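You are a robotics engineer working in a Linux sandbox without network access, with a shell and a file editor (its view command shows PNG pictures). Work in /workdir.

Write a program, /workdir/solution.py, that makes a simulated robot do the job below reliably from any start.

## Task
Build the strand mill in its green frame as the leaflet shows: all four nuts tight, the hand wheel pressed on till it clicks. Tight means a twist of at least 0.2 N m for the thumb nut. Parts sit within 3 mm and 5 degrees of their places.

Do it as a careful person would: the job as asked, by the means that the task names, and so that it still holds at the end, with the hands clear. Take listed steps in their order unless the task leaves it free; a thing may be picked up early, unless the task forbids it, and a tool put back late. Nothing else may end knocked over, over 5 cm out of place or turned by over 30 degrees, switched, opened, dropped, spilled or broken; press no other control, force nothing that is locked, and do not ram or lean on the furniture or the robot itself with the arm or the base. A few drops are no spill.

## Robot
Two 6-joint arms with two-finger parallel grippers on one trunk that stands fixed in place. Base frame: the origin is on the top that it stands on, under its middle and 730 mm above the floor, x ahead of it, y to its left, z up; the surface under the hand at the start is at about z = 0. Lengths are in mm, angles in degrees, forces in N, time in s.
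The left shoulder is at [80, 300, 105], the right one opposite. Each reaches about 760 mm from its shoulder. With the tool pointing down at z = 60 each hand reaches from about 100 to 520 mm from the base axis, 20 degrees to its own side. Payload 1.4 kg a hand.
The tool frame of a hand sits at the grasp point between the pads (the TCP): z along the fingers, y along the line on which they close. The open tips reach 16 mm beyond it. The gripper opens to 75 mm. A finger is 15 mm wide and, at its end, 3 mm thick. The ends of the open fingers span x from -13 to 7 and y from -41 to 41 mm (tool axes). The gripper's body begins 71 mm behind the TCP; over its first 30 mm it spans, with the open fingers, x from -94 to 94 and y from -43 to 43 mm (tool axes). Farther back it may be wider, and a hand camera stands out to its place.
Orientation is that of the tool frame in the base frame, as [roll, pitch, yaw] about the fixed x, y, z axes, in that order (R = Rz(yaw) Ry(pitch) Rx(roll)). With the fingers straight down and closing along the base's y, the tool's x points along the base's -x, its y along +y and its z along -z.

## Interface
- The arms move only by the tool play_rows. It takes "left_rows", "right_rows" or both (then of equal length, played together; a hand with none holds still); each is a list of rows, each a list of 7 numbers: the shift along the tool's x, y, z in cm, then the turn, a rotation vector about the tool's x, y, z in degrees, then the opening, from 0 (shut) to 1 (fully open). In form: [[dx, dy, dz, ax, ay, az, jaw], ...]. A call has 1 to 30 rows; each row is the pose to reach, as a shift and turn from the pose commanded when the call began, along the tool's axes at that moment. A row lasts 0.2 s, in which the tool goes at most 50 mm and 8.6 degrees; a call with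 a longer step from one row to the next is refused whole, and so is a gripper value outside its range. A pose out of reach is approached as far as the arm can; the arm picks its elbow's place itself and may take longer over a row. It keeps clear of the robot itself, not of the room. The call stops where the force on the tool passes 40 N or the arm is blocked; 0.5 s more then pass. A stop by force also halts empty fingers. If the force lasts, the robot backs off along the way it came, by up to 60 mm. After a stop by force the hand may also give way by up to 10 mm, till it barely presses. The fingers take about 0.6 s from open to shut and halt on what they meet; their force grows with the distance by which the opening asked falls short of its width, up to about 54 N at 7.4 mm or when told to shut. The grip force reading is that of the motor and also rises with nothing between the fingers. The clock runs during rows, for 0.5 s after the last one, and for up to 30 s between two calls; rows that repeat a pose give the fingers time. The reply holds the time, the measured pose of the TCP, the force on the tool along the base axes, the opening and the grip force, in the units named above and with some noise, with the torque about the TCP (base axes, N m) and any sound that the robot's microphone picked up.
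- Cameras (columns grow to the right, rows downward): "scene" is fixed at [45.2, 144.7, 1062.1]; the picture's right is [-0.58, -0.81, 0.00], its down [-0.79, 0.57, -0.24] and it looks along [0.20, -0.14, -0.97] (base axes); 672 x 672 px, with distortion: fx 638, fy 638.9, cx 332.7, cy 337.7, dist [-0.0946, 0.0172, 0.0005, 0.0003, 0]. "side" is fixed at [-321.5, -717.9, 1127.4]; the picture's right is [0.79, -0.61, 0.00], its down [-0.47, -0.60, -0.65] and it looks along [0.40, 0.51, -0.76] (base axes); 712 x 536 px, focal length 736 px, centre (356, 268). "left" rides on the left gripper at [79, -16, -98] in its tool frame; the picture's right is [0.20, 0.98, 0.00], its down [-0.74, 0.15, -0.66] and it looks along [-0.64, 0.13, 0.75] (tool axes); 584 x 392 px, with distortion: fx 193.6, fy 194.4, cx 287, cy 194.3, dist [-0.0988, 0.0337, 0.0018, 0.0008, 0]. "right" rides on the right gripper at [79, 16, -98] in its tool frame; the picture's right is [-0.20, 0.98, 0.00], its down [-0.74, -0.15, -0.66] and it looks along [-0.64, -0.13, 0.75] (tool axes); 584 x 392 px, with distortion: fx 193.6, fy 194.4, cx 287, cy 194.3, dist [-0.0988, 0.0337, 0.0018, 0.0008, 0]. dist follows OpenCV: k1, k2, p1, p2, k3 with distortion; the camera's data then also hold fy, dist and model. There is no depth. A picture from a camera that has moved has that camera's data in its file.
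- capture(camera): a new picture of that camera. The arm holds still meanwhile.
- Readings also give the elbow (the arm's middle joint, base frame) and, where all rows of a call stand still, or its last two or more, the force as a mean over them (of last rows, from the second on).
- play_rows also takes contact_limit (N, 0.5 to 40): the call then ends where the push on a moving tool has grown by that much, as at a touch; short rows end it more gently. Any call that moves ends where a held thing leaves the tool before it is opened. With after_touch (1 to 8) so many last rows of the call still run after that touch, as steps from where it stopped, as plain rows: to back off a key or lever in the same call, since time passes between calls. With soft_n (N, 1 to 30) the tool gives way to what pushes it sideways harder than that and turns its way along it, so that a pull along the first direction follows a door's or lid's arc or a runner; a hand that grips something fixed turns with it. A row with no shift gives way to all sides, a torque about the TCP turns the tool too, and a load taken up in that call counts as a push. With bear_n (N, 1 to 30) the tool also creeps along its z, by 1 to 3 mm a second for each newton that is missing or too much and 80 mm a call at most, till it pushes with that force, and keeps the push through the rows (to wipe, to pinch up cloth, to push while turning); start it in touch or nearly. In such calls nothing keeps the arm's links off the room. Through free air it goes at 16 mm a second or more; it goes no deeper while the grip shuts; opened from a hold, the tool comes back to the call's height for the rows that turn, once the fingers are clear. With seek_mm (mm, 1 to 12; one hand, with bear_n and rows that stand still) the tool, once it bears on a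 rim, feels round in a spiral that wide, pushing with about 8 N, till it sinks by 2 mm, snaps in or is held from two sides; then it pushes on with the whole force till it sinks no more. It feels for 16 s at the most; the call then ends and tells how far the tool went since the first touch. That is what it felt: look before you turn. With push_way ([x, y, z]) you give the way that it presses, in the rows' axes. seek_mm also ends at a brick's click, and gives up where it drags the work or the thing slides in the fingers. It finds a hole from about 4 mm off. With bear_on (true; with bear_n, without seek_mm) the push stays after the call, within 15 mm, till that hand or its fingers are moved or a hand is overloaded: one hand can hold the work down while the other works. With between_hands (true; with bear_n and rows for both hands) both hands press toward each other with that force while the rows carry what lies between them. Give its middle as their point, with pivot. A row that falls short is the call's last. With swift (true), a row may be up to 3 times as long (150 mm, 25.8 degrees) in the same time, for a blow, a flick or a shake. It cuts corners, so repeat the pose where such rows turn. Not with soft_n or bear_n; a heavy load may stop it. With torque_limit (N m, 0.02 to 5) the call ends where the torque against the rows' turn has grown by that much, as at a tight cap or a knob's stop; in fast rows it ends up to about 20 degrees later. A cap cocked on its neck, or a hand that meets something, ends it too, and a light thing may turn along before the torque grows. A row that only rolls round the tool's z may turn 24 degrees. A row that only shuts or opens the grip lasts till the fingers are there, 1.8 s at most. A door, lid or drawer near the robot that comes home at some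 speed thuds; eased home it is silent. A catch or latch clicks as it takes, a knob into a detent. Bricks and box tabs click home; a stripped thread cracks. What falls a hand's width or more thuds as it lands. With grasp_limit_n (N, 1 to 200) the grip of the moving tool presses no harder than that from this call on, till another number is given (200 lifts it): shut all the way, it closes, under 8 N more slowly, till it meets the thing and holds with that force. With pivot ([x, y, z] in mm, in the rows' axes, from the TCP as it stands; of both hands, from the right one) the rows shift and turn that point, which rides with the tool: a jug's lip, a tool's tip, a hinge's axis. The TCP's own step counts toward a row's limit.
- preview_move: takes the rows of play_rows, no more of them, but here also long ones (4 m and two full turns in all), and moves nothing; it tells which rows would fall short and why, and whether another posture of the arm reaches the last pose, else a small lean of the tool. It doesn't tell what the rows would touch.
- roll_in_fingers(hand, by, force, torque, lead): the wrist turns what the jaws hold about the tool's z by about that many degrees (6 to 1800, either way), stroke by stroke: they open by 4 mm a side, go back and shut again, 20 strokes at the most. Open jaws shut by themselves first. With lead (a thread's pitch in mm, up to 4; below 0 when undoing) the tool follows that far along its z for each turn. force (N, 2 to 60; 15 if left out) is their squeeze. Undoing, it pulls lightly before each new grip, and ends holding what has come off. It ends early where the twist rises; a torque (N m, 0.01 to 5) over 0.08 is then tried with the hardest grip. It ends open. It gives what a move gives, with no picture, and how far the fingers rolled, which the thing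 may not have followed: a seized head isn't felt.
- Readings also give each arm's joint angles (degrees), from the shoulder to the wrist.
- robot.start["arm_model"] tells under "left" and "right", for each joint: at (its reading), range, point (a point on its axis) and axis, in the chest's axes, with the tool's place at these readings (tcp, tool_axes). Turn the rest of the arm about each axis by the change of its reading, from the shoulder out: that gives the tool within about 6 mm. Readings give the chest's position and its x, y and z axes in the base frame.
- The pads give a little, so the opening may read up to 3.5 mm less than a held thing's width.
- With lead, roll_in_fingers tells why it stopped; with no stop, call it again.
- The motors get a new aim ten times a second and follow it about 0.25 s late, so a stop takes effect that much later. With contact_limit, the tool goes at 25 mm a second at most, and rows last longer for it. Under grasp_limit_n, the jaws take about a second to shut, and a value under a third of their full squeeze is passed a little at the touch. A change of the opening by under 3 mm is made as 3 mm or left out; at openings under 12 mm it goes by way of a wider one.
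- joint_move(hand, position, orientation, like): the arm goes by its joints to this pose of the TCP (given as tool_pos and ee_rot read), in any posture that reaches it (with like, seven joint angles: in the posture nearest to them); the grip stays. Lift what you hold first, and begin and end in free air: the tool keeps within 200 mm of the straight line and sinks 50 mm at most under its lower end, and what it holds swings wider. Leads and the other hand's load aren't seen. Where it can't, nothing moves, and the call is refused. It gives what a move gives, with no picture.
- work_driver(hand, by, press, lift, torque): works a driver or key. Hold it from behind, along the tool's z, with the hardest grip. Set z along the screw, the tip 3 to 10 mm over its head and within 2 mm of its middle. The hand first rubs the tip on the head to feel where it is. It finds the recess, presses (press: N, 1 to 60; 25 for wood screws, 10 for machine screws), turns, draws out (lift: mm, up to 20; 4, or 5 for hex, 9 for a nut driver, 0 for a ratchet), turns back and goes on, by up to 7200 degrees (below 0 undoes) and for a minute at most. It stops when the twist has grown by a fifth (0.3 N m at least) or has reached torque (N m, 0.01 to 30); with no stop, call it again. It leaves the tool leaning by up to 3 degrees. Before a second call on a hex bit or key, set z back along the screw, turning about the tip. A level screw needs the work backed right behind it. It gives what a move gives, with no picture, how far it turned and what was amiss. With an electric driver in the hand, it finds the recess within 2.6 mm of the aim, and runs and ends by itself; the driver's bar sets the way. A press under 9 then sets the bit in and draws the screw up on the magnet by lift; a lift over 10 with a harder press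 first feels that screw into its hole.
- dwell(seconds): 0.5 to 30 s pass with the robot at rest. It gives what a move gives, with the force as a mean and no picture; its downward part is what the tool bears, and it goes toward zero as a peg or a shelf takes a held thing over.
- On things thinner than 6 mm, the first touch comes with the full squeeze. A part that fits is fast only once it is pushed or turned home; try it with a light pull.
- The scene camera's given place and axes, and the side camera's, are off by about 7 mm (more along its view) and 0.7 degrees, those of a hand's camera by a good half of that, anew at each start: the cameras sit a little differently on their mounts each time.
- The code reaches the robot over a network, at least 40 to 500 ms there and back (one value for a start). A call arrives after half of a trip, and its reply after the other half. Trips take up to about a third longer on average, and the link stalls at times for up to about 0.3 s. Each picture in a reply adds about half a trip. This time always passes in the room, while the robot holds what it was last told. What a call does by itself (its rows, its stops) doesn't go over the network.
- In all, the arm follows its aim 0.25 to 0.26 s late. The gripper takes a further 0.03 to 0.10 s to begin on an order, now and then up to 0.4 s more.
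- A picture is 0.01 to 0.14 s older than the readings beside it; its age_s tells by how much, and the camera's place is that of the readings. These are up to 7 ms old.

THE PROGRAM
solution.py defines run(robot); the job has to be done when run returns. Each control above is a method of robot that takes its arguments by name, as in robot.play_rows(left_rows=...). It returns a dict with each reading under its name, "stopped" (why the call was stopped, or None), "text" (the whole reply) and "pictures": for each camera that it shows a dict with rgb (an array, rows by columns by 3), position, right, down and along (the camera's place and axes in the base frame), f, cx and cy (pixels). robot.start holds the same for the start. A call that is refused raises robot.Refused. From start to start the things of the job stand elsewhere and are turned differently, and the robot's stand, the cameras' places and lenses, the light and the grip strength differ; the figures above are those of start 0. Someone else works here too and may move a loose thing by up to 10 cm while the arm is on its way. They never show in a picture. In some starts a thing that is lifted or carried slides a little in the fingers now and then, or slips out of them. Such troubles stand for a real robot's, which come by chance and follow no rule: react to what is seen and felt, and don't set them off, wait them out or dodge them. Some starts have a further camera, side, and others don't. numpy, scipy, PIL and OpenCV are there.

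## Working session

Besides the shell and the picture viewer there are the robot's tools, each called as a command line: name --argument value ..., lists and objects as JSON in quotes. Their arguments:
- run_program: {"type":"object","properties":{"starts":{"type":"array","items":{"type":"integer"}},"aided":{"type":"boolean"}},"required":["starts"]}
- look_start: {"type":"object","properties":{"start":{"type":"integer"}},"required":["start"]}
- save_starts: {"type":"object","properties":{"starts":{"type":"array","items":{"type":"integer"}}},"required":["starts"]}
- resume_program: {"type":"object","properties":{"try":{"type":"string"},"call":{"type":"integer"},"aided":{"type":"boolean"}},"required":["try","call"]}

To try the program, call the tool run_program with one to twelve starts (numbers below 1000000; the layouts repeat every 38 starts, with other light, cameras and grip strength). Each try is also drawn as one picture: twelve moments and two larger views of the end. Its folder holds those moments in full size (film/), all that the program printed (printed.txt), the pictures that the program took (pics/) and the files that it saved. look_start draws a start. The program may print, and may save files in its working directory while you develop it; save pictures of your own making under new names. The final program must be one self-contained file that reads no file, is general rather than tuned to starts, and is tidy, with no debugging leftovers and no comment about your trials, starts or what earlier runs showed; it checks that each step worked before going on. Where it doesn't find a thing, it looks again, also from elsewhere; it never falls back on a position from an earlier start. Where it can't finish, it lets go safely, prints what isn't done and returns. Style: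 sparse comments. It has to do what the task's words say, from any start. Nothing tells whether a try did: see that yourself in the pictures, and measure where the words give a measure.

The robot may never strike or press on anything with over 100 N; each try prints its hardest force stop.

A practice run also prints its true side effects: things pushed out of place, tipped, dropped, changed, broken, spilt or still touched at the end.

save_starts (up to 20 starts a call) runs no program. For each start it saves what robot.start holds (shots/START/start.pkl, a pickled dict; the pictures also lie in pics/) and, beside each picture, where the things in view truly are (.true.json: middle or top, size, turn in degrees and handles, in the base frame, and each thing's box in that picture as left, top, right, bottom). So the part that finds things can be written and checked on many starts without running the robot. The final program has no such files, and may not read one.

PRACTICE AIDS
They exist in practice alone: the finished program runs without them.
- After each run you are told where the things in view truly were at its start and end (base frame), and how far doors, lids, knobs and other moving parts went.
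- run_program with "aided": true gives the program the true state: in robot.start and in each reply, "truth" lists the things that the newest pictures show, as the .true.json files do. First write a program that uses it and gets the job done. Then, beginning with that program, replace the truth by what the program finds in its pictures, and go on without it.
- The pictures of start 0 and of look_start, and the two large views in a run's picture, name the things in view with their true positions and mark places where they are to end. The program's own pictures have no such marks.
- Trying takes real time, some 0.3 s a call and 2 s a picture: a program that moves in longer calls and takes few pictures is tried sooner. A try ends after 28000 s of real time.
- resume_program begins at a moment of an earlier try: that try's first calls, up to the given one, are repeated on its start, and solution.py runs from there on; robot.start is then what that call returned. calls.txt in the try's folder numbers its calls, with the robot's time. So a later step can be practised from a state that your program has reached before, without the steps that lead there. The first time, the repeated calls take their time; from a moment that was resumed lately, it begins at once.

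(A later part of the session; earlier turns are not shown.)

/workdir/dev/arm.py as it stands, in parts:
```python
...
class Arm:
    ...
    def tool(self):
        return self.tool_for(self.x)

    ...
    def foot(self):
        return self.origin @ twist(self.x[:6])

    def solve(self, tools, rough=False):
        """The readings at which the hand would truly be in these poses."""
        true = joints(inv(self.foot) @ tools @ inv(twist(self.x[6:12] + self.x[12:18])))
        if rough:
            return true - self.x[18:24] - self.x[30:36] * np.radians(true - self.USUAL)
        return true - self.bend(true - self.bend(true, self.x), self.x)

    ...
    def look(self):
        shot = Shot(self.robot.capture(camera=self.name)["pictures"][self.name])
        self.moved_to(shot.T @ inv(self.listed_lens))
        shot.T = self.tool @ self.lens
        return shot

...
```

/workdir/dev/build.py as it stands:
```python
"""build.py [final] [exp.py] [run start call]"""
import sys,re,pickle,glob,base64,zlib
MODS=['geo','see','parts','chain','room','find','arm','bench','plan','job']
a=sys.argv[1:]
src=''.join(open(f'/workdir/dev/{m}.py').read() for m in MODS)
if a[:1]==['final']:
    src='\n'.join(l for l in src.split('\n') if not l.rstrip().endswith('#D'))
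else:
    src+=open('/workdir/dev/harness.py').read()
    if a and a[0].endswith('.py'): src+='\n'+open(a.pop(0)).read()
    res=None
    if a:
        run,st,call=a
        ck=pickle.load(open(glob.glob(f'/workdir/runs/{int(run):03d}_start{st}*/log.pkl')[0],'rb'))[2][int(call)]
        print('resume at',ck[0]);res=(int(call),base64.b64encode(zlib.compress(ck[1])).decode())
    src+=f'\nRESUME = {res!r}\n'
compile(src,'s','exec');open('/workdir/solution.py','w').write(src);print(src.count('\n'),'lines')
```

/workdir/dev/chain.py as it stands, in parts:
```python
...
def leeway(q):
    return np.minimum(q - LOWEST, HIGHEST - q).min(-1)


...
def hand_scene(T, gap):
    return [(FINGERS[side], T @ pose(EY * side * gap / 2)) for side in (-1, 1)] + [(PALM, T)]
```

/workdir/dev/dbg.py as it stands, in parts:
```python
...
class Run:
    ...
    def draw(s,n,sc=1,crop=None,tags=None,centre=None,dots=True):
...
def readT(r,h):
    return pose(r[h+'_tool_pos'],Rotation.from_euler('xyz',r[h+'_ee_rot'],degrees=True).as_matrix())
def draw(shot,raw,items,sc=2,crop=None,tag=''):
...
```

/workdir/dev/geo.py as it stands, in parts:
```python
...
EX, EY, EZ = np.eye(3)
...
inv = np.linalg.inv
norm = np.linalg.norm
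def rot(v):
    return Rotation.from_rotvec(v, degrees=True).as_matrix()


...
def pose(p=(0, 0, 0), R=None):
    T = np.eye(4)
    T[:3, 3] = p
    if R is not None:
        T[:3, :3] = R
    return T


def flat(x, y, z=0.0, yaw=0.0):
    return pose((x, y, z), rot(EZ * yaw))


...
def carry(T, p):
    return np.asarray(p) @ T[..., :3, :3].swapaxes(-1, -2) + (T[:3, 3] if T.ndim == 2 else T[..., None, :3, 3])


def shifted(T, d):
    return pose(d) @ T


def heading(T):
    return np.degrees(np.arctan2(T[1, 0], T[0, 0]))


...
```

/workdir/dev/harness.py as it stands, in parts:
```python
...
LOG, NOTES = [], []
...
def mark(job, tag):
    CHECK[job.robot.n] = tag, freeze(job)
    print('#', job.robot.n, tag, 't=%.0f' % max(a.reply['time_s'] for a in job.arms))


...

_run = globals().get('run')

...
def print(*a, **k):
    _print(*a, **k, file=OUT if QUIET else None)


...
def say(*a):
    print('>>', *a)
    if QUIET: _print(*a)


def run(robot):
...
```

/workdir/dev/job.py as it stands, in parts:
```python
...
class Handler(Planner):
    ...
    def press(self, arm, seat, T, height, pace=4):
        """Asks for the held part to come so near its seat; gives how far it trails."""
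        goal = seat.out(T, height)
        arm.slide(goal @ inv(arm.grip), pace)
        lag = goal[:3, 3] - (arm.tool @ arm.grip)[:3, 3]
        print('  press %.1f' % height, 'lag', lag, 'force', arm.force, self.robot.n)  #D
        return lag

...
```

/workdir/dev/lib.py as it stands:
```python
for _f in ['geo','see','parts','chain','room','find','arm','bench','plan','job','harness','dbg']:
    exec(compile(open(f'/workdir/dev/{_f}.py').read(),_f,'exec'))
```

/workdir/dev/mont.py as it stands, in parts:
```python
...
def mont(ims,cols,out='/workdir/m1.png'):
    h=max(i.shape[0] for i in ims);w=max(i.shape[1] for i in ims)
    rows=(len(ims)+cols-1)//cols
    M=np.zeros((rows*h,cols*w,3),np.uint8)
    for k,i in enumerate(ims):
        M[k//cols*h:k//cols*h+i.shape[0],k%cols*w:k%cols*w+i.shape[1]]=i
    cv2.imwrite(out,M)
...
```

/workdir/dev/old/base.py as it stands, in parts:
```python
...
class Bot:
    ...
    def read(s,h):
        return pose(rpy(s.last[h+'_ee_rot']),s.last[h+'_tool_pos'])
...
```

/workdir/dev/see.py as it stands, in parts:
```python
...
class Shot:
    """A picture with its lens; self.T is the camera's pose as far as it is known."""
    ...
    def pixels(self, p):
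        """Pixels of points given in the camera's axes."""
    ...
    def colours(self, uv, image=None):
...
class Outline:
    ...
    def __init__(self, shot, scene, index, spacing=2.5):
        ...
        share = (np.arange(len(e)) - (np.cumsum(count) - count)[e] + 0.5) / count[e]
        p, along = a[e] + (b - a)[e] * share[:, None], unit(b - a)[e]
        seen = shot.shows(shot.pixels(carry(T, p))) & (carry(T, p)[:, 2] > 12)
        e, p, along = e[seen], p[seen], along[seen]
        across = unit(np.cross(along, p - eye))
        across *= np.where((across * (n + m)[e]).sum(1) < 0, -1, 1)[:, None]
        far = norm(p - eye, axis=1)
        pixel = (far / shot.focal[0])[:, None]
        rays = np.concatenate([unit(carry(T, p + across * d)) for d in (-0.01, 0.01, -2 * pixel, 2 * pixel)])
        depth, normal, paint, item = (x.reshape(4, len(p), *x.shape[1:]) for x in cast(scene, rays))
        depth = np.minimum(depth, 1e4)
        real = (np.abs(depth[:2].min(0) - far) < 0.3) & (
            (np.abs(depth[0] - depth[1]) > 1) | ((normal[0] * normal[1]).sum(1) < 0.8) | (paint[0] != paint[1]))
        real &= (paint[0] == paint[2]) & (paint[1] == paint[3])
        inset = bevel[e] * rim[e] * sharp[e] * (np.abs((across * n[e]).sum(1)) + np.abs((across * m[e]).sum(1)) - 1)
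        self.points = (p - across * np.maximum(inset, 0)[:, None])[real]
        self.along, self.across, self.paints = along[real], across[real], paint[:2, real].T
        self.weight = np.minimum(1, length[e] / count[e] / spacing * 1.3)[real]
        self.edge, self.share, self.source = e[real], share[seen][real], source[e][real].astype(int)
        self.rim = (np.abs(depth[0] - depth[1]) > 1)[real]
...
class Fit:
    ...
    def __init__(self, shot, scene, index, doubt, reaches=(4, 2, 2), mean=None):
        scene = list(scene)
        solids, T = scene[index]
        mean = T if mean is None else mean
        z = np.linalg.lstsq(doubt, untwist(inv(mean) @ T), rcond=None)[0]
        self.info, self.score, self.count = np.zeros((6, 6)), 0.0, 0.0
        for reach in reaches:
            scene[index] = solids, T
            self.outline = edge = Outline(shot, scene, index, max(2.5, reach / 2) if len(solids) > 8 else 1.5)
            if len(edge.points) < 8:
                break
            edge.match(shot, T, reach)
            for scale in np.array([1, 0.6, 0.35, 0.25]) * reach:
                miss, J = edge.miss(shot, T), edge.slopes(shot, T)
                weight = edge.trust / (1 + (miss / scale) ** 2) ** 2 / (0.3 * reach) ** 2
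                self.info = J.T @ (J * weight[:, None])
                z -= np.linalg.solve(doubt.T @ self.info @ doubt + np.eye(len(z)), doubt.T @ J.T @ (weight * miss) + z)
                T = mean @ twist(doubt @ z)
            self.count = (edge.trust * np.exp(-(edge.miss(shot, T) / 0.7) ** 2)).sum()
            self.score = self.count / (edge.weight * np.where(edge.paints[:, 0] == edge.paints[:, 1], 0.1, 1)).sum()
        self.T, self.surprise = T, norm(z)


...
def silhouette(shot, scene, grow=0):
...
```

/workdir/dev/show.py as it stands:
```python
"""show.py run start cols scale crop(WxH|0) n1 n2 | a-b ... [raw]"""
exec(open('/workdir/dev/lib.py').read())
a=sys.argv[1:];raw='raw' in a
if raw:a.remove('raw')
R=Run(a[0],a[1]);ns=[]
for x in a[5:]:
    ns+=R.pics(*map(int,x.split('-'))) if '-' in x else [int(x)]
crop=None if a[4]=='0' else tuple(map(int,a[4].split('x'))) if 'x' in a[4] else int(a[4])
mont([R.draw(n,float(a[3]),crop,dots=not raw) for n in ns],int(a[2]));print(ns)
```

View /workdir/start0/pics/000_scene.png

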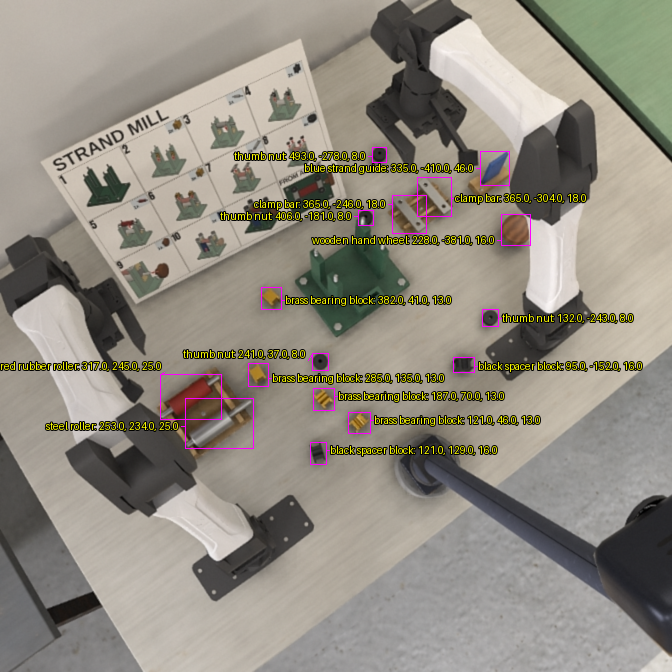

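```bash
cd /workdir; grep -n -E "holder|locate steel|mirage|plan steel|Trouble" runs/013_start4/out.txt runs/013_start5/out.txt runs/013_start0/out.txt | cut -c1-200; grep -E "check" runs/013_start0/out.txt; grep -E "locate (red|clamp)" runs/013_start0/out.txt
```

```text
runs/013_start4/out.txt:4:holder red [-49.68 332.76] 0.032064270288005486 0.41 0.42
runs/013_start4/out.txt:5:holder blue [  -0.52 -318.14] 0.12214061743054072 0.76 0.47
runs/013_start4/out.txt:6:holder wood [  29.82 -184.21] -0.13510780203130832 0.51 0.74
runs/013_start4/out.txt:84:plan steel roller [-81.68 332.75  25.  ] left steel roller 15 6.0
runs/013_start4/out.txt:85:  holder 0.40 n240 s0.9 True [-0.19  3.04 -0.23]
runs/013_start4/out.txt:86:  locate steel roller 0.25 n37 s0.7 False 92 [-0.14 -0.36 -0.07] [-0.  0. -0. -0.  0. -0.]
runs/013_start4/out.txt:87:  holder 0.33 n186 s0.9 True [0.86 0.23 0.24]
runs/013_start4/out.txt:88:  locate steel roller 0.22 n43 s0.6 False 94 [0.01 0.3  0.17] [-0.  0.  0. -0. -0.  0.]
runs/013_start4/out.txt:89:>> mirage steel roller [-81.01 336.01  25.  ] 94
runs/013_start4/out.txt:104:    raise Trouble(f"no {empty[0].kind.name} is to be seen")
runs/013_start4/out.txt:105:<run_path>.Trouble: no steel roller is to be seen
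runs/013_start4/out.txt:111:    raise Trouble(f"no {empty[0].kind.name} is to be seen")
runs/013_start4/out.txt:112:<run_path>.Trouble: no steel roller is to be seen
runs/013_start5/out.txt:4:holder red [-50.1  334.76] -0.3243122359806531 0.54 0.73
runs/013_start5/out.txt:5:holder blue [   0.29 -321.07] 0.548790241084055 0.55 0.44
runs/013_start5/out.txt:6:holder wood [  30.67 -184.6 ] 0.14833962781140866 0.81 0.76
runs/013_start5/out.txt:86:plan steel roller [-82.1  334.94  25.  ] left steel roller 11 6.0
runs/013_start5/out.txt:87:  holder 0.36 n233 s1.9 True [0.53 0.31 0.01]
runs/013_start5/out.txt:88:  locate steel roller 0.36 n79 s0.6 True 101 [-0.02  0.03 -0.33] [-0.02  0.03 -0.19  0.    0.03 -0.01]
runs/013_start5/out.txt:89:plan steel roller [-81.59 335.27  25.  ] left steel roller 11 6.0
runs/013_start5/out.txt:90:  holder 0.26 n177 s1.7 True [-0.12 -0.1   0.03]
runs/013_start5/out.txt:91:  locate steel roller 0.21 n54 s0.5 False 103 [-0.21 -0.3   0.5 ] [-0. -0.  0.  0. -0.  0.]
runs/013_start5/out.txt:109:    raise Trouble(f"the {part.kind.name} is not where it was")
runs/013_start5/out.txt:110:<run_path>.Trouble: the steel roller is not where it was
runs/013_start5/out.txt:117:    raise Trouble(f"the {part.kind.name} is not where it was")
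runs/013_start5/out.txt:118:<run_path>.Trouble: the steel roller is not where it was
runs/013_start0/out.txt:4:holder red [-50.03 333.83] -0.024699108113607805 0.44 0.78
runs/013_start0/out.txt:5:holder blue [  -0.43 -319.3 ] -0.2662894215166182 0.71 0.50
runs/013_start0/out.txt:6:holder wood [  30.   -184.51] 0.05450669418661986 0.46 0.77
runs/013_start0/out.txt:90:plan steel roller [-82.03 333.84  25.  ] left steel roller 6 6.0
runs/013_start0/out.txt:91:  holder 0.58 n394 s0.9 True [-0.27  3.13 -0.12]
runs/013_start0/out.txt:92:  locate steel roller 0.56 n141 s0.4 True 100 [-0.01  0.04  0.26] [ 0.01  0.02  0.01 -0.09  0.01  0.03]
runs/013_start0/out.txt:93:plan steel roller [-82.31 337.07  25.  ] left steel roller 6 6.0
runs/013_start0/out.txt:94:  holder 0.48 n351 s0.8 True [-0.65  0.04  0.26]
runs/013_start0/out.txt:95:  locate steel roller 0.47 n106 s0.6 True 102 [-0.05  0.14 -0.17] [-0.1   0.04  0.12 -0.04 -0.09 -0.  ]
runs/013_start0/out.txt:96:  holder 0.52 n447 s0.5 True [-0.04 -0.15  0.05]
runs/013_start0/out.txt:97:  locate steel roller 0.52 n153 s0.5 True 104 [-0.03  0.35 -0.01] [-0.06  0.    0.09 -0.02 -0.03 -0.  ]
runs/013_start0/out.txt:98:  holder 0.51 n450 s0.8 True [-0.2  -0.07 -0.05]
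runs/013_start0/out.txt:99:  locate steel roller 0.53 n157 s0.4 True 107 [-0.06 -0.09 -0.04] [ 0.02  0.    0.04 -0.01 -0.04  0.  ]
runs/013_start0/out.txt:177:  holder 0.56 n259 s1.0 True [ 2.03  0.51 -0.13]
runs/013_start0/out.txt:180:  holder 0.50 n296 s0.7 True [-1.29 -1.07  0.28]
runs/013_start0/out.txt:182:  holder 0.52 n326 s0.8 True [-0.09 -0.02  0.01]
runs/013_start0/out.txt:184:  holder 0.57 n367 s0.4 True [-0.03  0.14  0.07]
runs/013_start0/out.txt:258:  holder 0.39 n200 s1.3 True [-0.7   0.54  0.18]
runs/013_start0/out.txt:261:  holder 0.37 n209 s0.9 True [-0.29 -0.79  0.02]
runs/013_start0/out.txt:263:  holder 0.36 n190 s0.9 True [-0.04 -0.43 -0.33]
runs/013_start0/out.txt:265:  holder 0.36 n188 s1.0 True [-0.03  0.19 -0.07]
runs/013_start0/out.txt:285:  holder 0.51 n193 s1.6 True [0.79 0.37 0.53]
runs/013_start0/out.txt:288:  holder 0.50 n184 s1.1 True [-1.61 -0.88 -0.32]
runs/013_start0/out.txt:290:  holder 0.56 n214 s0.8 True [-0.05  0.53  0.24]
runs/013_start0/out.txt:292:  holder 0.59 n265 s1.1 True [0.19 0.15 0.15]
  check 0.08 n1 [-0.03 -0.01 -0.78] 62
  check 0.10 n1 [-0.05 -0.04 -1.42] 97
  check 0.55 n50 [ 0.23 -0.65  0.24] 133
  check 0.57 n7 [ 0.01  0.02 -0.19] 168
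  check 0.57 n37 [-0.06  0.28 -0.54] 202
  check 0.43 n52 [ 0.18  0.89 -1.63] 236
  check 0.64 n43 [-0.01 -0.17 -1.23] 270
  check 0.55 n27 [ 0.02  0.22 -0.88] 302
  check 0.49 n44 [-0.1   0.07 -0.79] 334
  check 0.47 n47 [0.17 0.48 0.1 ] 362
  locate red roller 0.54 n126 s0.6 True 204 [-0.09  0.05 -0.17] [0.   0.03 0.16 0.01 0.03 0.  ]
  locate red roller 0.57 n109 s1.2 True 206 [0.04 0.53 0.09] [ 0.01  0.01  0.27  0.05 -0.01 -0.  ]
  locate red roller 0.69 n168 s1.2 True 209 [0.04 0.18 0.08] [ 0.05  0.02  0.17  0.03 -0.07 -0.01]
  locate red roller 0.75 n134 s0.8 True 211 [0.   0.13 0.02] [ 0.03  0.    0.12  0.02 -0.03 -0.  ]
  locate clamp bar 0.44 n67 s0.6 True 304 [ 0.01 -0.04 -0.16] [-0.03  0.01 -0.15 -0.02  0.01  0.  ]
  locate clamp bar 0.43 n66 s0.8 True 306 [ 0.21 -0.1   0.03] [ 0.06 -0.01 -0.18 -0.01  0.02  0.  ]
  locate clamp bar 0.40 n58 s0.7 True 309 [ 0.17 -0.05  0.4 ] [ 0.03 -0.01 -0.12  0.    0.02  0.  ]
  locate clamp bar 0.39 n50 s0.3 True 313 [0.06 0.12 0.22] [ 0.01 -0.01 -0.04  0.    0.02  0.  ]
  locate clamp bar 0.47 n76 s0.4 True 336 [-0.2   0.02 -0.04] [-0.04 -0.01 -0.13 -0.01  0.01  0.  ]
  locate clamp bar 0.47 n43 s0.3 True 338 [ 0.53 -0.09 -0.1 ] [ 0.07  0.   -0.05 -0.    0.   -0.  ]
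  locate clamp bar 0.47 n45 s0.3 True 340 [0.1  0.01 0.04] [-0.01  0.   -0.05 -0.01 -0.02  0.  ]
  locate clamp bar 0.49 n71 s1.3 True 342 [ 0.83 -0.04 -0.05] [ 0.03  0.01 -0.25 -0.03 -0.05  0.01]
```

```bash
cd /workdir/dev; python3 - <<'E'
exec(open('lib.py').read())
ims=[]
for st,n in ((4,92),(4,94),(5,103),(0,102)):
    R=Run(13,st); ims.append(R.draw(n,3.2,(780,520),tags=['holder']))
mont(ims,2)
E
```

```text
(no output)
```

View /workdir/m1.png

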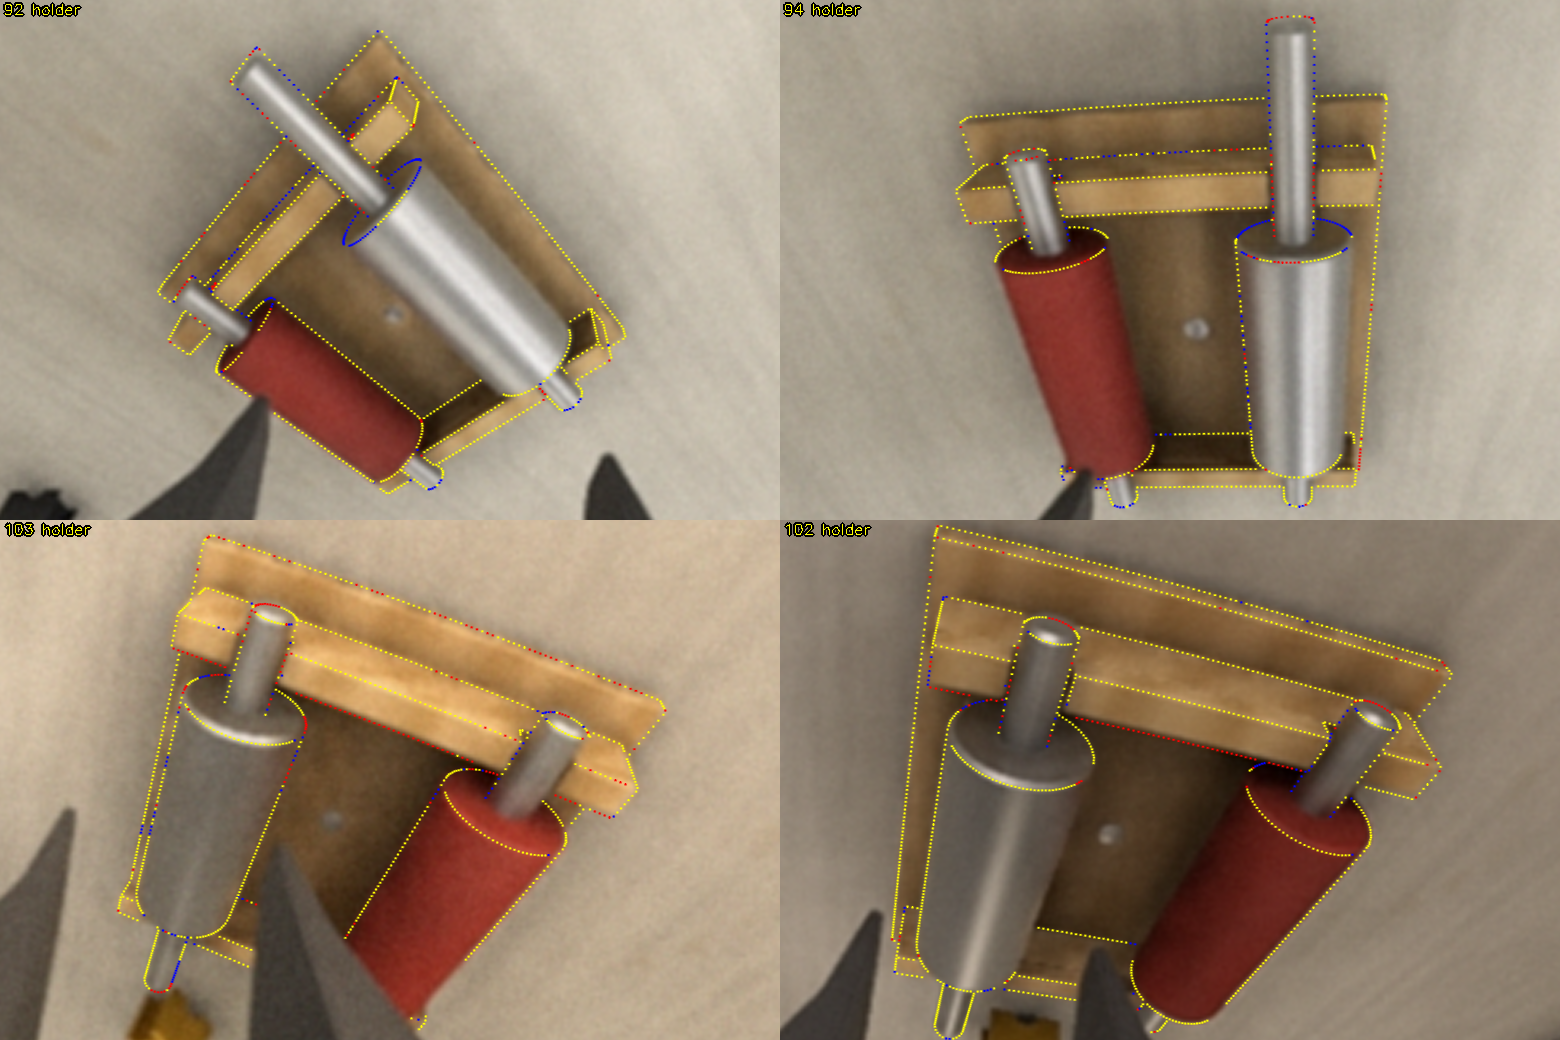

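```bash
cd /workdir/dev; ls /workdir/shots | tr '\n' ' '; python3 - <<'E'
exec(open('lib.py').read())
import pickle
def uv(c):
    l=np.log(c+0.04);return np.array([l[0]-l[1],l[2]-l[1],c.mean()])
rows=[]
for d in sorted(glob.glob('/workdir/shots/*/start.pkl'),key=lambda s:int(s.split('/')[-2])):
    S=pickle.load(open(d,'rb'));o=[]
    for h in('left','right'):
        sh=Shot(S['pictures'][h]);T=inv(readT(S,h))@sh.T
        m=silhouette(sh,hand_scene(inv(T),75)[:2]);m=cv2.erode(m.astype(np.uint8),np.ones((15,15)))>0
        o+=list(uv(np.median(sh.rgb[m],axis=0)))
    rows.append(o)
rows=np.array(rows);print(np.percentile(rows,[0,10,50,90,100],axis=0))
for st,n,pts in ((5,103,1),(4,92,1),(4,94,1),(0,102,1)):
    R=Run(13,st);sh=Shot(R.pic(n))
    for m,tag,u,tr,ms,T in R.notes:
        if m==n and tag=='holder':
            P=np.array([(-32,0,40),(-32,20,40),(-44,0,33),(-20,0,33),(0,46,26),(0,56,6),(0,20,6),(0,-46,26),(32,0,40)])
            c=sh.colours(sh.pixels(carry(T,P))[:,None])[:,0]
            print(st,n);print(np.array([uv(x) for x in c]).T)
E
```

```text
0 1 10 11 12 13 14 15 17 18 19 2 20 21 22 23 24 25 26 27 28 29 3 30 31 32 33 34 35 36 37 38 4 5 54 6 7 8 9 [[-0.02 -0.    0.25 -0.02 -0.04  0.28]
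 [-0.01  0.    0.3  -0.02  0.    0.3 ]
 [ 0.    0.02  0.33 -0.01  0.02  0.33]
 [ 0.01  0.04  0.36  0.    0.05  0.38]
 [ 0.02  0.04  0.39  0.01  0.05  0.4 ]]
5 103
[[-0.02 -0.02 -0.01  0.05  0.15  0.19  0.2  -0.02  0.9 ]
 [ 0.04  0.02 -0.03 -0.08 -0.34 -0.39 -0.31  0.04 -0.1 ]
 [ 0.58  0.54  0.56  0.5   0.83  0.74  0.39  0.32  0.39]]
4 92
[[-0.02 -0.02  0.01  0.1   0.13  0.19  0.15  0.18  0.81]
 [ 0.02  0.02  0.02 -0.09 -0.29 -0.33 -0.28 -0.32 -0.07]
 [ 0.85  0.89  0.79  0.55  0.88  0.51  0.49  0.81  0.44]]
4 94
[[-0.02 -0.02 -0.02  0.12  0.15  0.29  0.19  0.18  0.83]
 [ 0.04  0.06 -0.   -0.05 -0.26 -0.44 -0.26 -0.32 -0.08]
 [ 0.77  0.79  0.74  0.48  0.81  0.24  0.44  0.82  0.44]]
0 102
[[-0.02 -0.02  0.    0.06  0.15  0.22  0.2   0.17  0.9 ]
 [ 0.02  0.01 -0.   -0.08 -0.33 -0.38 -0.3  -0.3  -0.13]
 [ 1.11  0.94  0.65  0.59  0.82  0.63  0.39  0.73  0.39]]
```

```bash
cd /workdir/dev; python3 - <<'E'
exec(open('lib.py').read())
R=Run(13,0);j=R.job(388);m=j.move;a=m.arm
print(a.name,m.seat.name,'q',a.q);print('tool',a.tool);print('grip',a.grip);print('foot',a.foot[:3,3],heading(a.foot))
r=R.log[388][2]
for t in r['truth']:print(t)
print(r['text'])
print(R.log[387][2]['text']);print([k for k in R.log[387][2]])
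E
tail -25 /workdir/runs/013_start0/out.txt
```

```text
right front right thumb nut q [ 34.48   1.98   1.06 -17.    -9.39 -35.19]
tool [[ -0.97   0.     0.26 -29.29]
 [  0.     1.     0.   -44.66]
 [ -0.26   0.    -0.97 171.52]
 [  0.     0.     0.     1.  ]]
grip [[-0.97  0.   -0.26 -0.43]
 [ 0.    1.   -0.    0.22]
 [ 0.26 -0.   -0.97 12.12]
 [ 0.    0.    0.    1.  ]]
foot [-267.21 -210.24   -2.48] -0.2705506027596593
{'name': 'brass bearing block', 'centre': [335.0, -45.0, 58.0], 'size': [19.0, 29.0, 26.0], 'yaw': -90.0, 'tilt': 0, 'foot_top_z': [45.0, 71.0]}
{'name': 'black spacer block', 'centre': [335.0, -135.0, 87.0], 'size': [19.0, 29.0, 31.0], 'yaw': 90.0, 'tilt': 0, 'foot_top_z': [71.0, 102.0]}
{'name': 'brass bearing block', 'centre': [335.0, -135.0, 115.0], 'size': [19.0, 29.0, 26.0], 'yaw': -90.0, 'tilt': 180, 'foot_top_z': [102.0, 128.0]}
{'name': 'brass bearing block', 'centre': [335.0, -135.0, 58.0], 'size': [19.0, 29.0, 26.0], 'yaw': -90.0, 'tilt': 0, 'foot_top_z': [45.0, 71.0]}
{'name': 'black spacer block', 'centre': [335.0, -45.0, 87.0], 'size': [19.0, 29.0, 31.0], 'yaw': -90.0, 'tilt': 0, 'foot_top_z': [71.0, 102.0]}
{'name': 'brass bearing block', 'centre': [335.0, -45.0, 115.0], 'size': [19.0, 29.0, 26.0], 'yaw': -90.0, 'tilt': 180, 'foot_top_z': [102.0, 128.0]}
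{'name': 'steel roller', 'centre': [335.0, -102.0, 71.0], 'size': [30.0, 30.0, 135.0], 'yaw': 180.0, 'tilt': 90, 'foot_top_z': [50.0, 91.0]}
{'name': 'red rubber roller', 'centre': [335.0, -89.0, 102.0], 'size': [30.0, 30.0, 114.0], 'yaw': -180.0, 'tilt': 90, 'foot_top_z': [84.0, 119.0]}
{'name': 'clamp bar', 'centre': [336.0, -45.0, 133.0], 'size': [18.0, 76.0, 8.0], 'yaw': -90.0, 'tilt': 0, 'foot_top_z': [129.0, 137.0]}
{'name': 'clamp bar', 'centre': [334.0, -135.0, 133.0], 'size': [18.0, 76.0, 8.0], 'yaw': -91.0, 'tilt': 0, 'foot_top_z': [129.0, 137.0]}
{'name': 'blue strand guide', 'centre': [335.0, -410.0, 46.0], 'size': [40.0, 6.0, 82.0], 'yaw': -90.0, 'tilt': 0, 'foot_top_z': [5.0, 87.0]}
{'name': 'thumb nut', 'centre': [308.0, -134.0, 161.0], 'size': [26.0, 26.0, 16.0], 'yaw': 164.0, 'tilt': 0, 'foot_top_z': [153.0, 169.0]}
{'name': 'thumb nut', 'centre': [406.0, -181.0, 8.0], 'size': [26.0, 26.0, 16.0], 'yaw': -20.0, 'tilt': 0, 'foot_top_z': [0.0, 16.0]}
{'name': 'thumb nut', 'centre': [241.0, 37.0, 8.0], 'size': [26.0, 26.0, 16.0], 'yaw': 27.0, 'tilt': 0, 'foot_top_z': [0.0, 16.0]}
{'name': 'thumb nut', 'centre': [132.0, -243.0, 8.0], 'size': [26.0, 26.0, 16.0], 'yaw': 78.0, 'tilt': 0, 'foot_top_z': [0.0, 16.0]}
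{'name': 'wooden hand wheel', 'centre': [228.0, -381.0, 16.0], 'size': [54.0, 54.0, 32.0], 'yaw': -35.0, 'tilt': 0, 'foot_top_z': [0.0, 32.0]}
taken
time_s: 478.5
left_tool_pos: [153.9, 467.2, 323.8]
left_ee_rot: [-175.1, 50.7, -112.8]
left_ft_force: [-0.1, -2.0, 0.2]
left_wrist_torque: [0.01, 0.01, 0.02]
left_finger_gap: 35.8
left_finger_force: 0.0
left_joint angles: [-62.5, -35.5, 0.0, 90.6, 74.1, 88.7, 2.9]
left_elbow: [-2.1, 182.0, 320.0]
right_tool_pos: [309.1, -131.7, 172.2]
right_ee_rot: [179.4, 16.7, 178.1]
right_ft_force: [1.7, 1.8, 1.4]
right_wrist_torque: [-0.01, 0.01, 0.04]
right_finger_gap: 23.8
right_finger_force: 53.6
right_joint angles: [34.4, 2.0, 0.0, 91.0, 73.0, 99.4, 35.1]
right_elbow: [83.9, -283.0, 369.0]
right joints allow a turn about the tool's z of: [80.0, -160.0]
chest position: [0.0, -0.1, 104.9]
chest axes: [[1.0, 0.0, 0.0], [0.0, 1.0, 0.0], [0.0, 0.0, 1.0]]
['stopped', 'text', 'time_s', 'left_tool_pos', 'left_ee_rot', 'left_ft_force', 'left_wrist_torque', 'left_finger_gap', 'left_finger_force', 'left_joint angles', 'left_elbow', 'right_tool_pos', 'right_ee_rot', 'right_ft_force', 'right_wrist_torque', 'right_finger_gap', 'right_finger_force', 'right_joint angles', 'right_elbow', "right joints allow a turn about the tool's z of", 'chest position', 'chest axes', 'truth', 'pictures']
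  File "solution.py", line 1788, in run
    experiment(Job(robot))
    ~~~~~~~~~~^^^^^^^^^^^^
  File "solution.py", line 1801, in experiment
    job.build()
    ~~~~~~~~~^^
  File "solution.py", line 1684, in build
    self.advance(empty)
    ~~~~~~~~~~~~^^^^^^^
  File "solution.py", line 1674, in advance
    raise SystemError
SystemError

>> 388 ^^^^^^^^^^^^
  File "solution.py", line 1801, in experiment
    job.build()
    ~~~~~~~~~^^
  File "solution.py", line 1684, in build
    self.advance(empty)
    ~~~~~~~~~~~~^^^^^^^
  File "solution.py", line 1674, in advance
    raise SystemError
SystemError

>> calls 388 cpu 31
```

```bash
cd /workdir/dev; python3 show.py 13 0 2 1.35 0 380-388 raw
```

```text
[380, 384, 388]
```

View /workdir/m1.png

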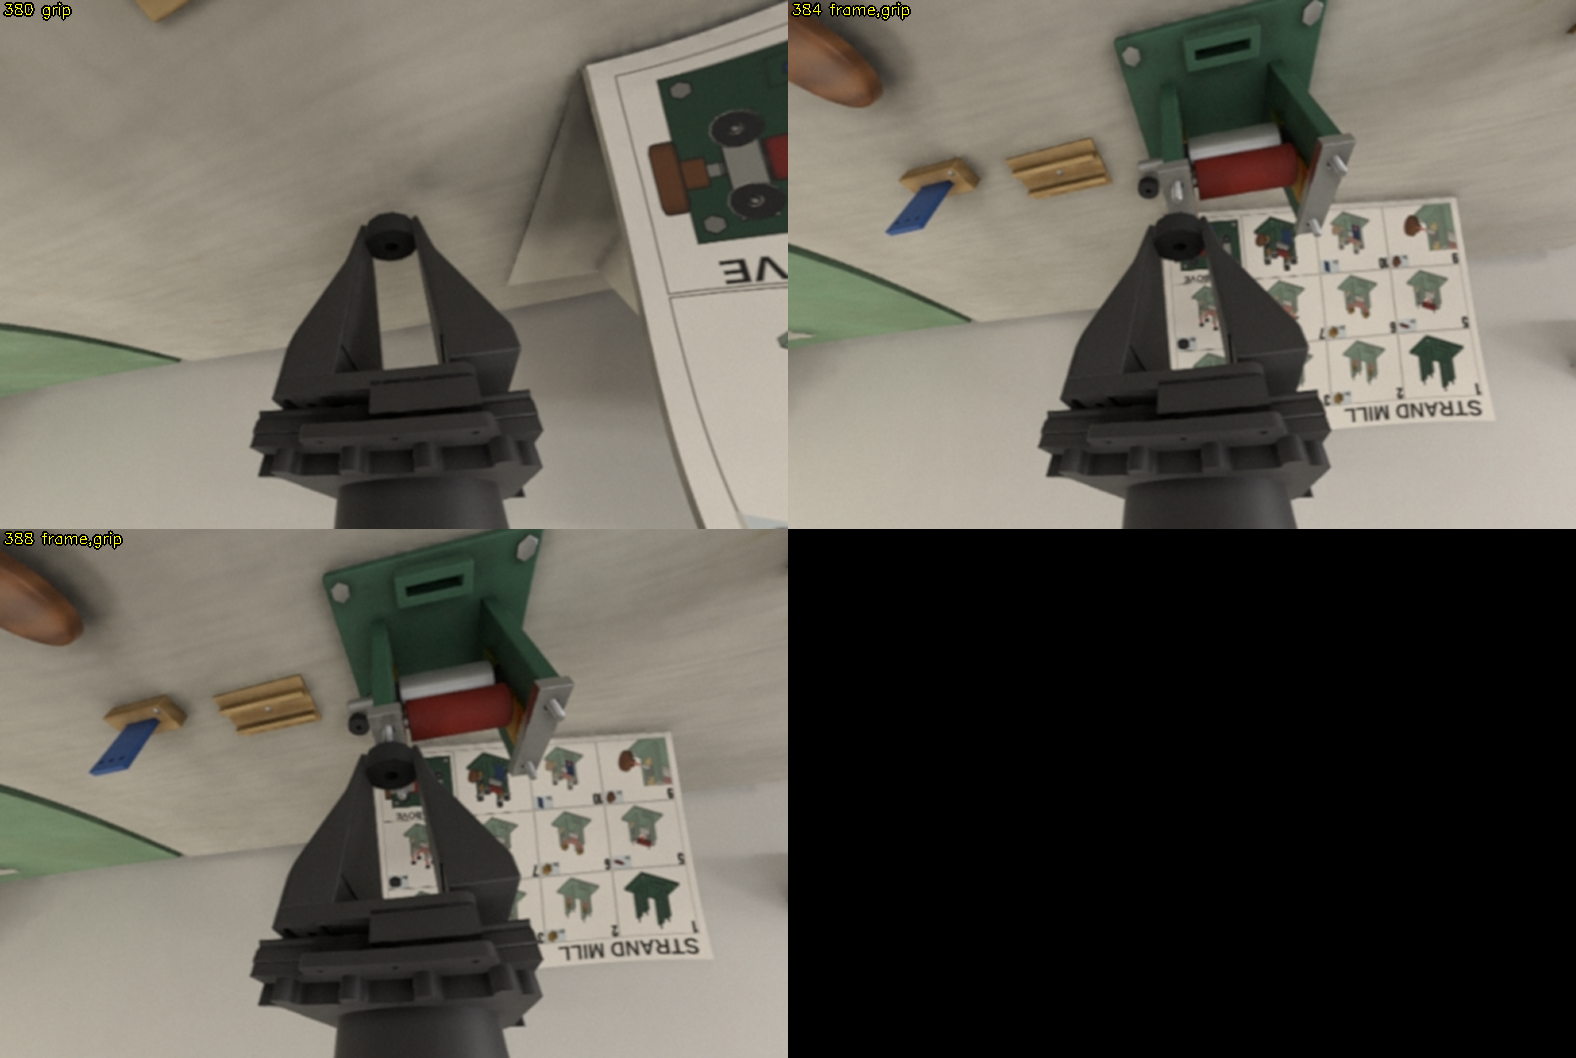

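```bash
cd /workdir/dev; python3 - <<'E'
s=open('see.py').read()
s=s.replace("for d in (-0.01, 0.01, -2 * pixel, 2 * pixel)])","for d in (-0.003, 0.003, -2 * pixel, 2 * pixel)])").replace("real = (np.abs(depth[:2].min(0) - far) < 0.3) & (","real = (np.abs(depth[:2].min(0) - far) < 0.5) & (")
s=s.replace("self.info, self.score, self.count = np.zeros((6, 6)), 0.0, 0.0","self.info, self.score, self.count, self.agree = np.zeros((6, 6)), 0.0, 0.0, 0.0")
s=s.replace("""            self.score = self.count / (edge.weight""","""            self.agree = self.count / (edge.trust.sum() + 3)
            self.score = self.count / (edge.weight""")
open('see.py','w').write(s)
s=open('harness.py').read()
s=s.replace('''_run = globals().get('run')''','''def TRUE(job, arm, name, near, shoot=True):
    """true pose of the named thing nearest to a mill point, in mill axes"""
    if shoot: arm.look()
    ts = LOG[-1][3].get('truth') or []
    for r in [LOG[-1][3]] + [l[3] for l in LOG]:
        for t in r.get('truth') or []:
            if 'frame' in t['name']: job.__dict__.setdefault('_frame', t)
    best = None
    F = job.__dict__.get('_F')
    if F is None: return None
    for t in ts:
        if name in t['name']:
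            p = carry(inv(F), t['centre'])
            if best is None or norm(p - near) < norm(best[0] - near): best = p, t['yaw'], t['tilt'], {k: v for k, v in t.items() if k not in ('name', 'centre', 'size', 'yaw', 'tilt', 'foot_top_z', 'box')}
    return best


_run = globals().get('run')''')
open('harness.py','w').write(s)
E
cat > x3.py <<'E'
def experiment(job):
    job._F=flat(335,-90)
    move=job.move; arm=move.arm; seat=move.seat; T=move.T
    def tell(tag):
        r=arm.reply
        f=arm.force;tq=np.array(r[arm.name+'_wrist_torque']);N=arm.tool@arm.grip
        say(tag,'nut',N[:3,3],'%.1f'%heading(N),'gap',arm.gap,'F',f,'tq',tq,'true',TRUE(job,arm,'nut',T[:3,3]))
    for h in (13,11,10,9,8,7,6):
        job.press(arm,seat,T,h);tell('h%d'%h)
    def turn(a,b,h):
        tools=np.array([shifted(T@pose(R=rot(T[:3,:3].T@EZ*x)),EZ*h)@inv(arm.grip) for x in np.linspace(a,b,int(abs(b-a)/6)+2)[1:]])
        qs=arm.solve(tools)+arm.trim
        print('leeway',leeway(qs).min())
        arm.run(np.vstack([qs,qs[-1]]))
    turn(0,40,6);tell('ccw40')
    for a in (40,10,-20,-50):
        turn(a,a-30,6);tell('cw%d'%(a-30))
    job.press(arm,seat,T@pose(R=rot(T[:3,:3].T@EZ*-80)),13);tell('pull')
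    job.press(arm,seat,T@pose(R=rot(T[:3,:3].T@EZ*-80)),9);tell('back')
    mark(job,'turned')
E
python3 build.py x3.py 13 0 388
```

```text
resume at over front right thumb nut
1836 lines
```

resume_program --try "013_start0" --call 388 --aided true

```text
start 0: the program ran to its end; ended at 498 s after 25 calls; force stops 1, the hardest at 41 N; side effects: sm nut0 is still touched; picture: runs/014_start0/film.png
truly, at the start (base frame, mm): brass bearing block middle [187.0, 70.0, 13.0], turned -85.0 degrees; black spacer block middle [121.0, 129.0, 16.0], turned -109.0 degrees; brass bearing block middle [382.0, 41.0, 13.0], turned -79.0 degrees; brass bearing block middle [121.0, 46.0, 13.0], turned 6.0 degrees; black spacer block middle [95.0, -152.0, 16.0], turned 145.0 degrees; brass bearing block middle [285.0, 135.0, 13.0], turned -94.0 degrees; steel roller middle [253.0, 234.0, 25.0], turned 0.0 degrees; red rubber roller middle [317.0, 245.0, 25.0], turned 0.0 degrees; clamp bar middle [365.0, -246.0, 18.0], turned -90.0 degrees; clamp bar middle [365.0, -304.0, 18.0], turned -90.0 degrees; blue strand guide middle [335.0, -410.0, 46.0], turned -90.0 degrees; thumb nut middle [493.0, -278.0, 8.0], turned 157.0 degrees; thumb nut middle [406.0, -181.0, 8.0], turned -20.0 degrees; thumb nut middle [241.0, 37.0, 8.0], turned 27.0 degrees; thumb nut middle [132.0, -243.0, 8.0], turned 78.0 degrees; wooden hand wheel middle [228.0, -381.0, 16.0], turned -35.0 degrees
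truly, at the end (base frame, mm): brass bearing block middle [335.0, -45.0, 58.0], turned -90.0 degrees; black spacer block middle [335.0, -135.0, 87.0], turned 90.0 degrees; brass bearing block middle [335.0, -135.0, 115.0], turned -90.0 degrees; brass bearing block middle [335.0, -135.0, 58.0], turned -90.0 degrees; black spacer block middle [335.0, -45.0, 87.0], turned -90.0 degrees; brass bearing block middle [335.0, -45.0, 115.0], turned -90.0 degrees; steel roller middle [335.0, -102.0, 71.0], turned 180.0 degrees; red rubber roller middle [335.0, -89.0, 102.0], turned -180.0 degrees; clamp bar middle [336.0, -45.0, 133.0], turned -90.0 degrees; clamp bar middle [334.0, -135.0, 133.0], turned -91.0 degrees; blue strand guide middle [335.0, -410.0, 46.0], turned -90.0 degrees; thumb nut middle [309.0, -135.0, 150.0], turned 87.0 degrees; thumb nut middle [406.0, -181.0, 8.0], turned -20.0 degrees; thumb nut middle [241.0, 37.0, 8.0], turned 27.0 degrees; thumb nut middle [132.0, -243.0, 8.0], turned 78.0 degrees; wooden hand wheel middle [228.0, -381.0, 16.0], turned -35.0 degrees
h13 nut [-25.45 -45.52 157.71] -0.2 gap 23.8 F [1.  2.2 1.1] tq [-0.02  0.   -0.01] true (array([-27., -46., 158.]), 163.0, 0, {})
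h11 nut [-25.14 -45.55 155.61] -0.2 gap 23.8 F [1.2 1.8 0. ] tq [-0.01  0.   -0.02] true (array([-26., -46., 156.]), 163.0, 0, {})
h10 nut [-24.34 -45.93 155.4 ] -0.4 gap 23.8 F [0.7 2.  2.3] tq [-0.04  0.01 -0.03] true (array([-26., -46., 156.]), 163.0, 0, {})
h9 nut [-24.65 -45.61 154.9 ] -0.4 gap 23.8 F [1.1 1.4 2.3] tq [-0.06  0.02 -0.01] true (array([-26., -46., 156.]), 163.0, 0, {})
h8 nut [-24.67 -45.68 152.99] -0.4 gap 23.8 F [2.2 2.4 1. ] tq [-0.02  0.03  0.02] true (array([-26., -46., 153.]), 163.0, 0, {})
h7 nut [-24.94 -44.93 151.89] -0.3 gap 23.8 F [-2.4 -1.5 -2.2] tq [ 0.   -0.05  0.05] true (array([-26., -45., 153.]), 163.0, 1, {})
h6 nut [-25.14 -44.94 151.39] -0.2 gap 23.8 F [0.9 0.1 2.3] tq [0.01 0.   0.01] true (array([-26., -45., 152.]), 163.0, 1, {})
ccw40 nut [-24.52 -45.31 151.76] 39.2 gap 23.8 F [-1.7 -0.7 -1.4] tq [-0.02 -0.01 -0.04] true (array([-26., -45., 153.]), -157.0, 0, {})
cw10 nut [-24.74 -44.59 151.4 ] 9.9 gap 23.8 F [-2.1 -1.1 -2. ] tq [ 0.04 -0.04  0.03] true (array([-26., -45., 152.]), 173.0, 1, {})
cw-20 nut [-24.87 -44.17 151.08] -20.0 gap 23.8 F [-0.2 -1.9 -0.1] tq [ 0.05  0.01 -0.01] true (array([-26., -45., 152.]), 143.0, 1, {})
cw-50 nut [-24.63 -44.01 151.12] -50.0 gap 23.8 F [-2.2 -2.1 -2.2] tq [0.06 0.01 0.02] true (array([-26., -45., 152.]), 113.0, 1, {})
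cw-80 nut [-23.48 -43.36 149.8 ] -75.7 gap 23.5 F [-15.9 -10.8  -6.9] tq [ 0.91 -1.8  -0.04] true (array([-26., -45., 150.]), 85.0, 0, {})
413 lf.name} arm was stopped: {self.reply['stopped']}")
<run_path>.Trouble: the right arm was stopped: stopped in row 5 (right hand): the force on the tool passed its limit at 41 N (the readings are from after the stop); the commanded pose is now the measured one

calls 413 cpu 0
```

```bash
cd /workdir/dev; grep -v "^>>" ../runs/014_start0/out.txt | head -30 | cut -c1-150; python3 - <<'E'
exec(open('lib.py').read())
R=Run(14,0)
for n in (409,411,413):
    print(n,R.log[n][0]);print('\n'.join(l for l in R.log[n][2]['text'].split('\n') if not l.startswith(('left','chest'))))
E
python3 show.py 14 0 3 2.5 520x420 390 398 402 404 410 412 raw
```

```text
  press 13.0 lag [-0.55  0.52 -0.41] force [1.  2.2 1.1] 389
  press 11.0 lag [-0.86  0.55 -0.31] force [1.2 1.8 0. ] 391
  press 10.0 lag [-1.66  0.93 -1.1 ] force [0.7 2.  2.3] 393
  press 9.0 lag [-1.35  0.61 -1.6 ] force [1.1 1.4 2.3] 395
  press 8.0 lag [-1.33  0.68 -0.69] force [2.2 2.4 1. ] 397
  press 7.0 lag [-1.06 -0.07 -0.59] force [-2.4 -1.5 -2.2] 399
  press 6.0 lag [-0.86 -0.06 -1.09] force [0.9 0.1 2.3] 401
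leeway 18.12307256215599
leeway 18.64518699898794
leeway 13.224193425866575
leeway 5.360821778784523
leeway -2.629978273017783
   !stopped 413 stopped in row 5 (right hand): the force on the tool passed its limit at 41 N (the readings are from after the stop); the commanded po
Traceback (most recent call last):
  File "solution.py", line 1804, in run
    experiment(job)
    ~~~~~~~~~~^^^^^
  File "solution.py", line 1832, in experiment
    job.press(arm,seat,T@pose(R=rot(T[:3,:3].T@EZ*-80)),13);tell('pull')
    ~~~~~~~~~^^^^^^^^^^^^^^^^^^^^^^^^^^^^^^^^^^^^^^^^^^^^^^
  File "solution.py", line 1569, in press
    arm.slide(goal @ inv(arm.grip), pace)
    ~~~~~~~~~^^^^^^^^^^^^^^^^^^^^^^^^^^^^
  File "solution.py", line 915, in slide
    return self.follow(self.solve(start @ twist(step * shares)) + self.trim, pace, **options)
           ~~~~~~~~~~~^^^^^^^^^^^^^^^^^^^^^^^^^^^^^^^^^^^^^^^^^^^^^^^^^^^^^^^^^^^^^^^^^^^^^^^
  File "solution.py", line 908, in follow
    return self.run(np.vstack([rows, rows[-1]]), **options)
           ~~~~~~~~^^^^^^^^^^^^^^^^^^^^^^^^^^^^^^^^^^^^^^^^
  File "solution.py", line 892, in run
409 play_rows
time_s: 494.2
right_tool_pos: [310.8, -130.5, 162.6]
right_ee_rot: [178.4, 15.3, 128.3]
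right_ft_force: [-2.2, -2.1, -2.2]
right_wrist_torque: [0.06, 0.01, 0.02]
right_finger_gap: 23.8
right_finger_force: 54.1
right_joint angles: [34.2, 5.6, 0.0, 88.9, 82.8, 105.1, 85.4]
right_elbow: [98.2, -273.9, 367.9]
right joints allow a turn about the tool's z of: [30.0, -210.0]
411 play_rows
time_s: 496.3
right_tool_pos: [312.6, -130.8, 161.1]
right_ee_rot: [177.9, 14.5, 102.5]
right_ft_force: [-15.9, -10.8, -6.9]
right_wrist_torque: [0.91, -1.8, -0.04]
right_finger_gap: 23.5
right_finger_force: 54.4
right_joint angles: [34.1, 7.3, 0.0, 87.4, 88.8, 104.2, 111.7]
right_elbow: [103.9, -270.0, 366.9]
right joints allow a turn about the tool's z of: [0.0, -20.0]
413 play_rows
time_s: 497.9
right_tool_pos: [311.6, -131.4, 161.1]
right_ee_rot: [178.7, 14.7, 105.7]
right_ft_force: [-2.6, -1.3, 0.3]
right_wrist_torque: [0.19, -0.49, 0.05]
right_finger_gap: 23.2
right_finger_force: 54.4
right_joint angles: [34.0, 7.6, 0.0, 87.0, 88.9, 104.4, 108.5]
right_elbow: [105.0, -269.1, 367.2]
right joints allow a turn about the tool's z of: [0.0, 0.0]
stops so far: 1, the hardest at 41 N
stopped in row 5 (right hand): the force on the tool passed its limit at 41 N (the readings are from after the stop); the commanded pose is now the measured one
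[390, 398, 402, 404, 410, 412]
```

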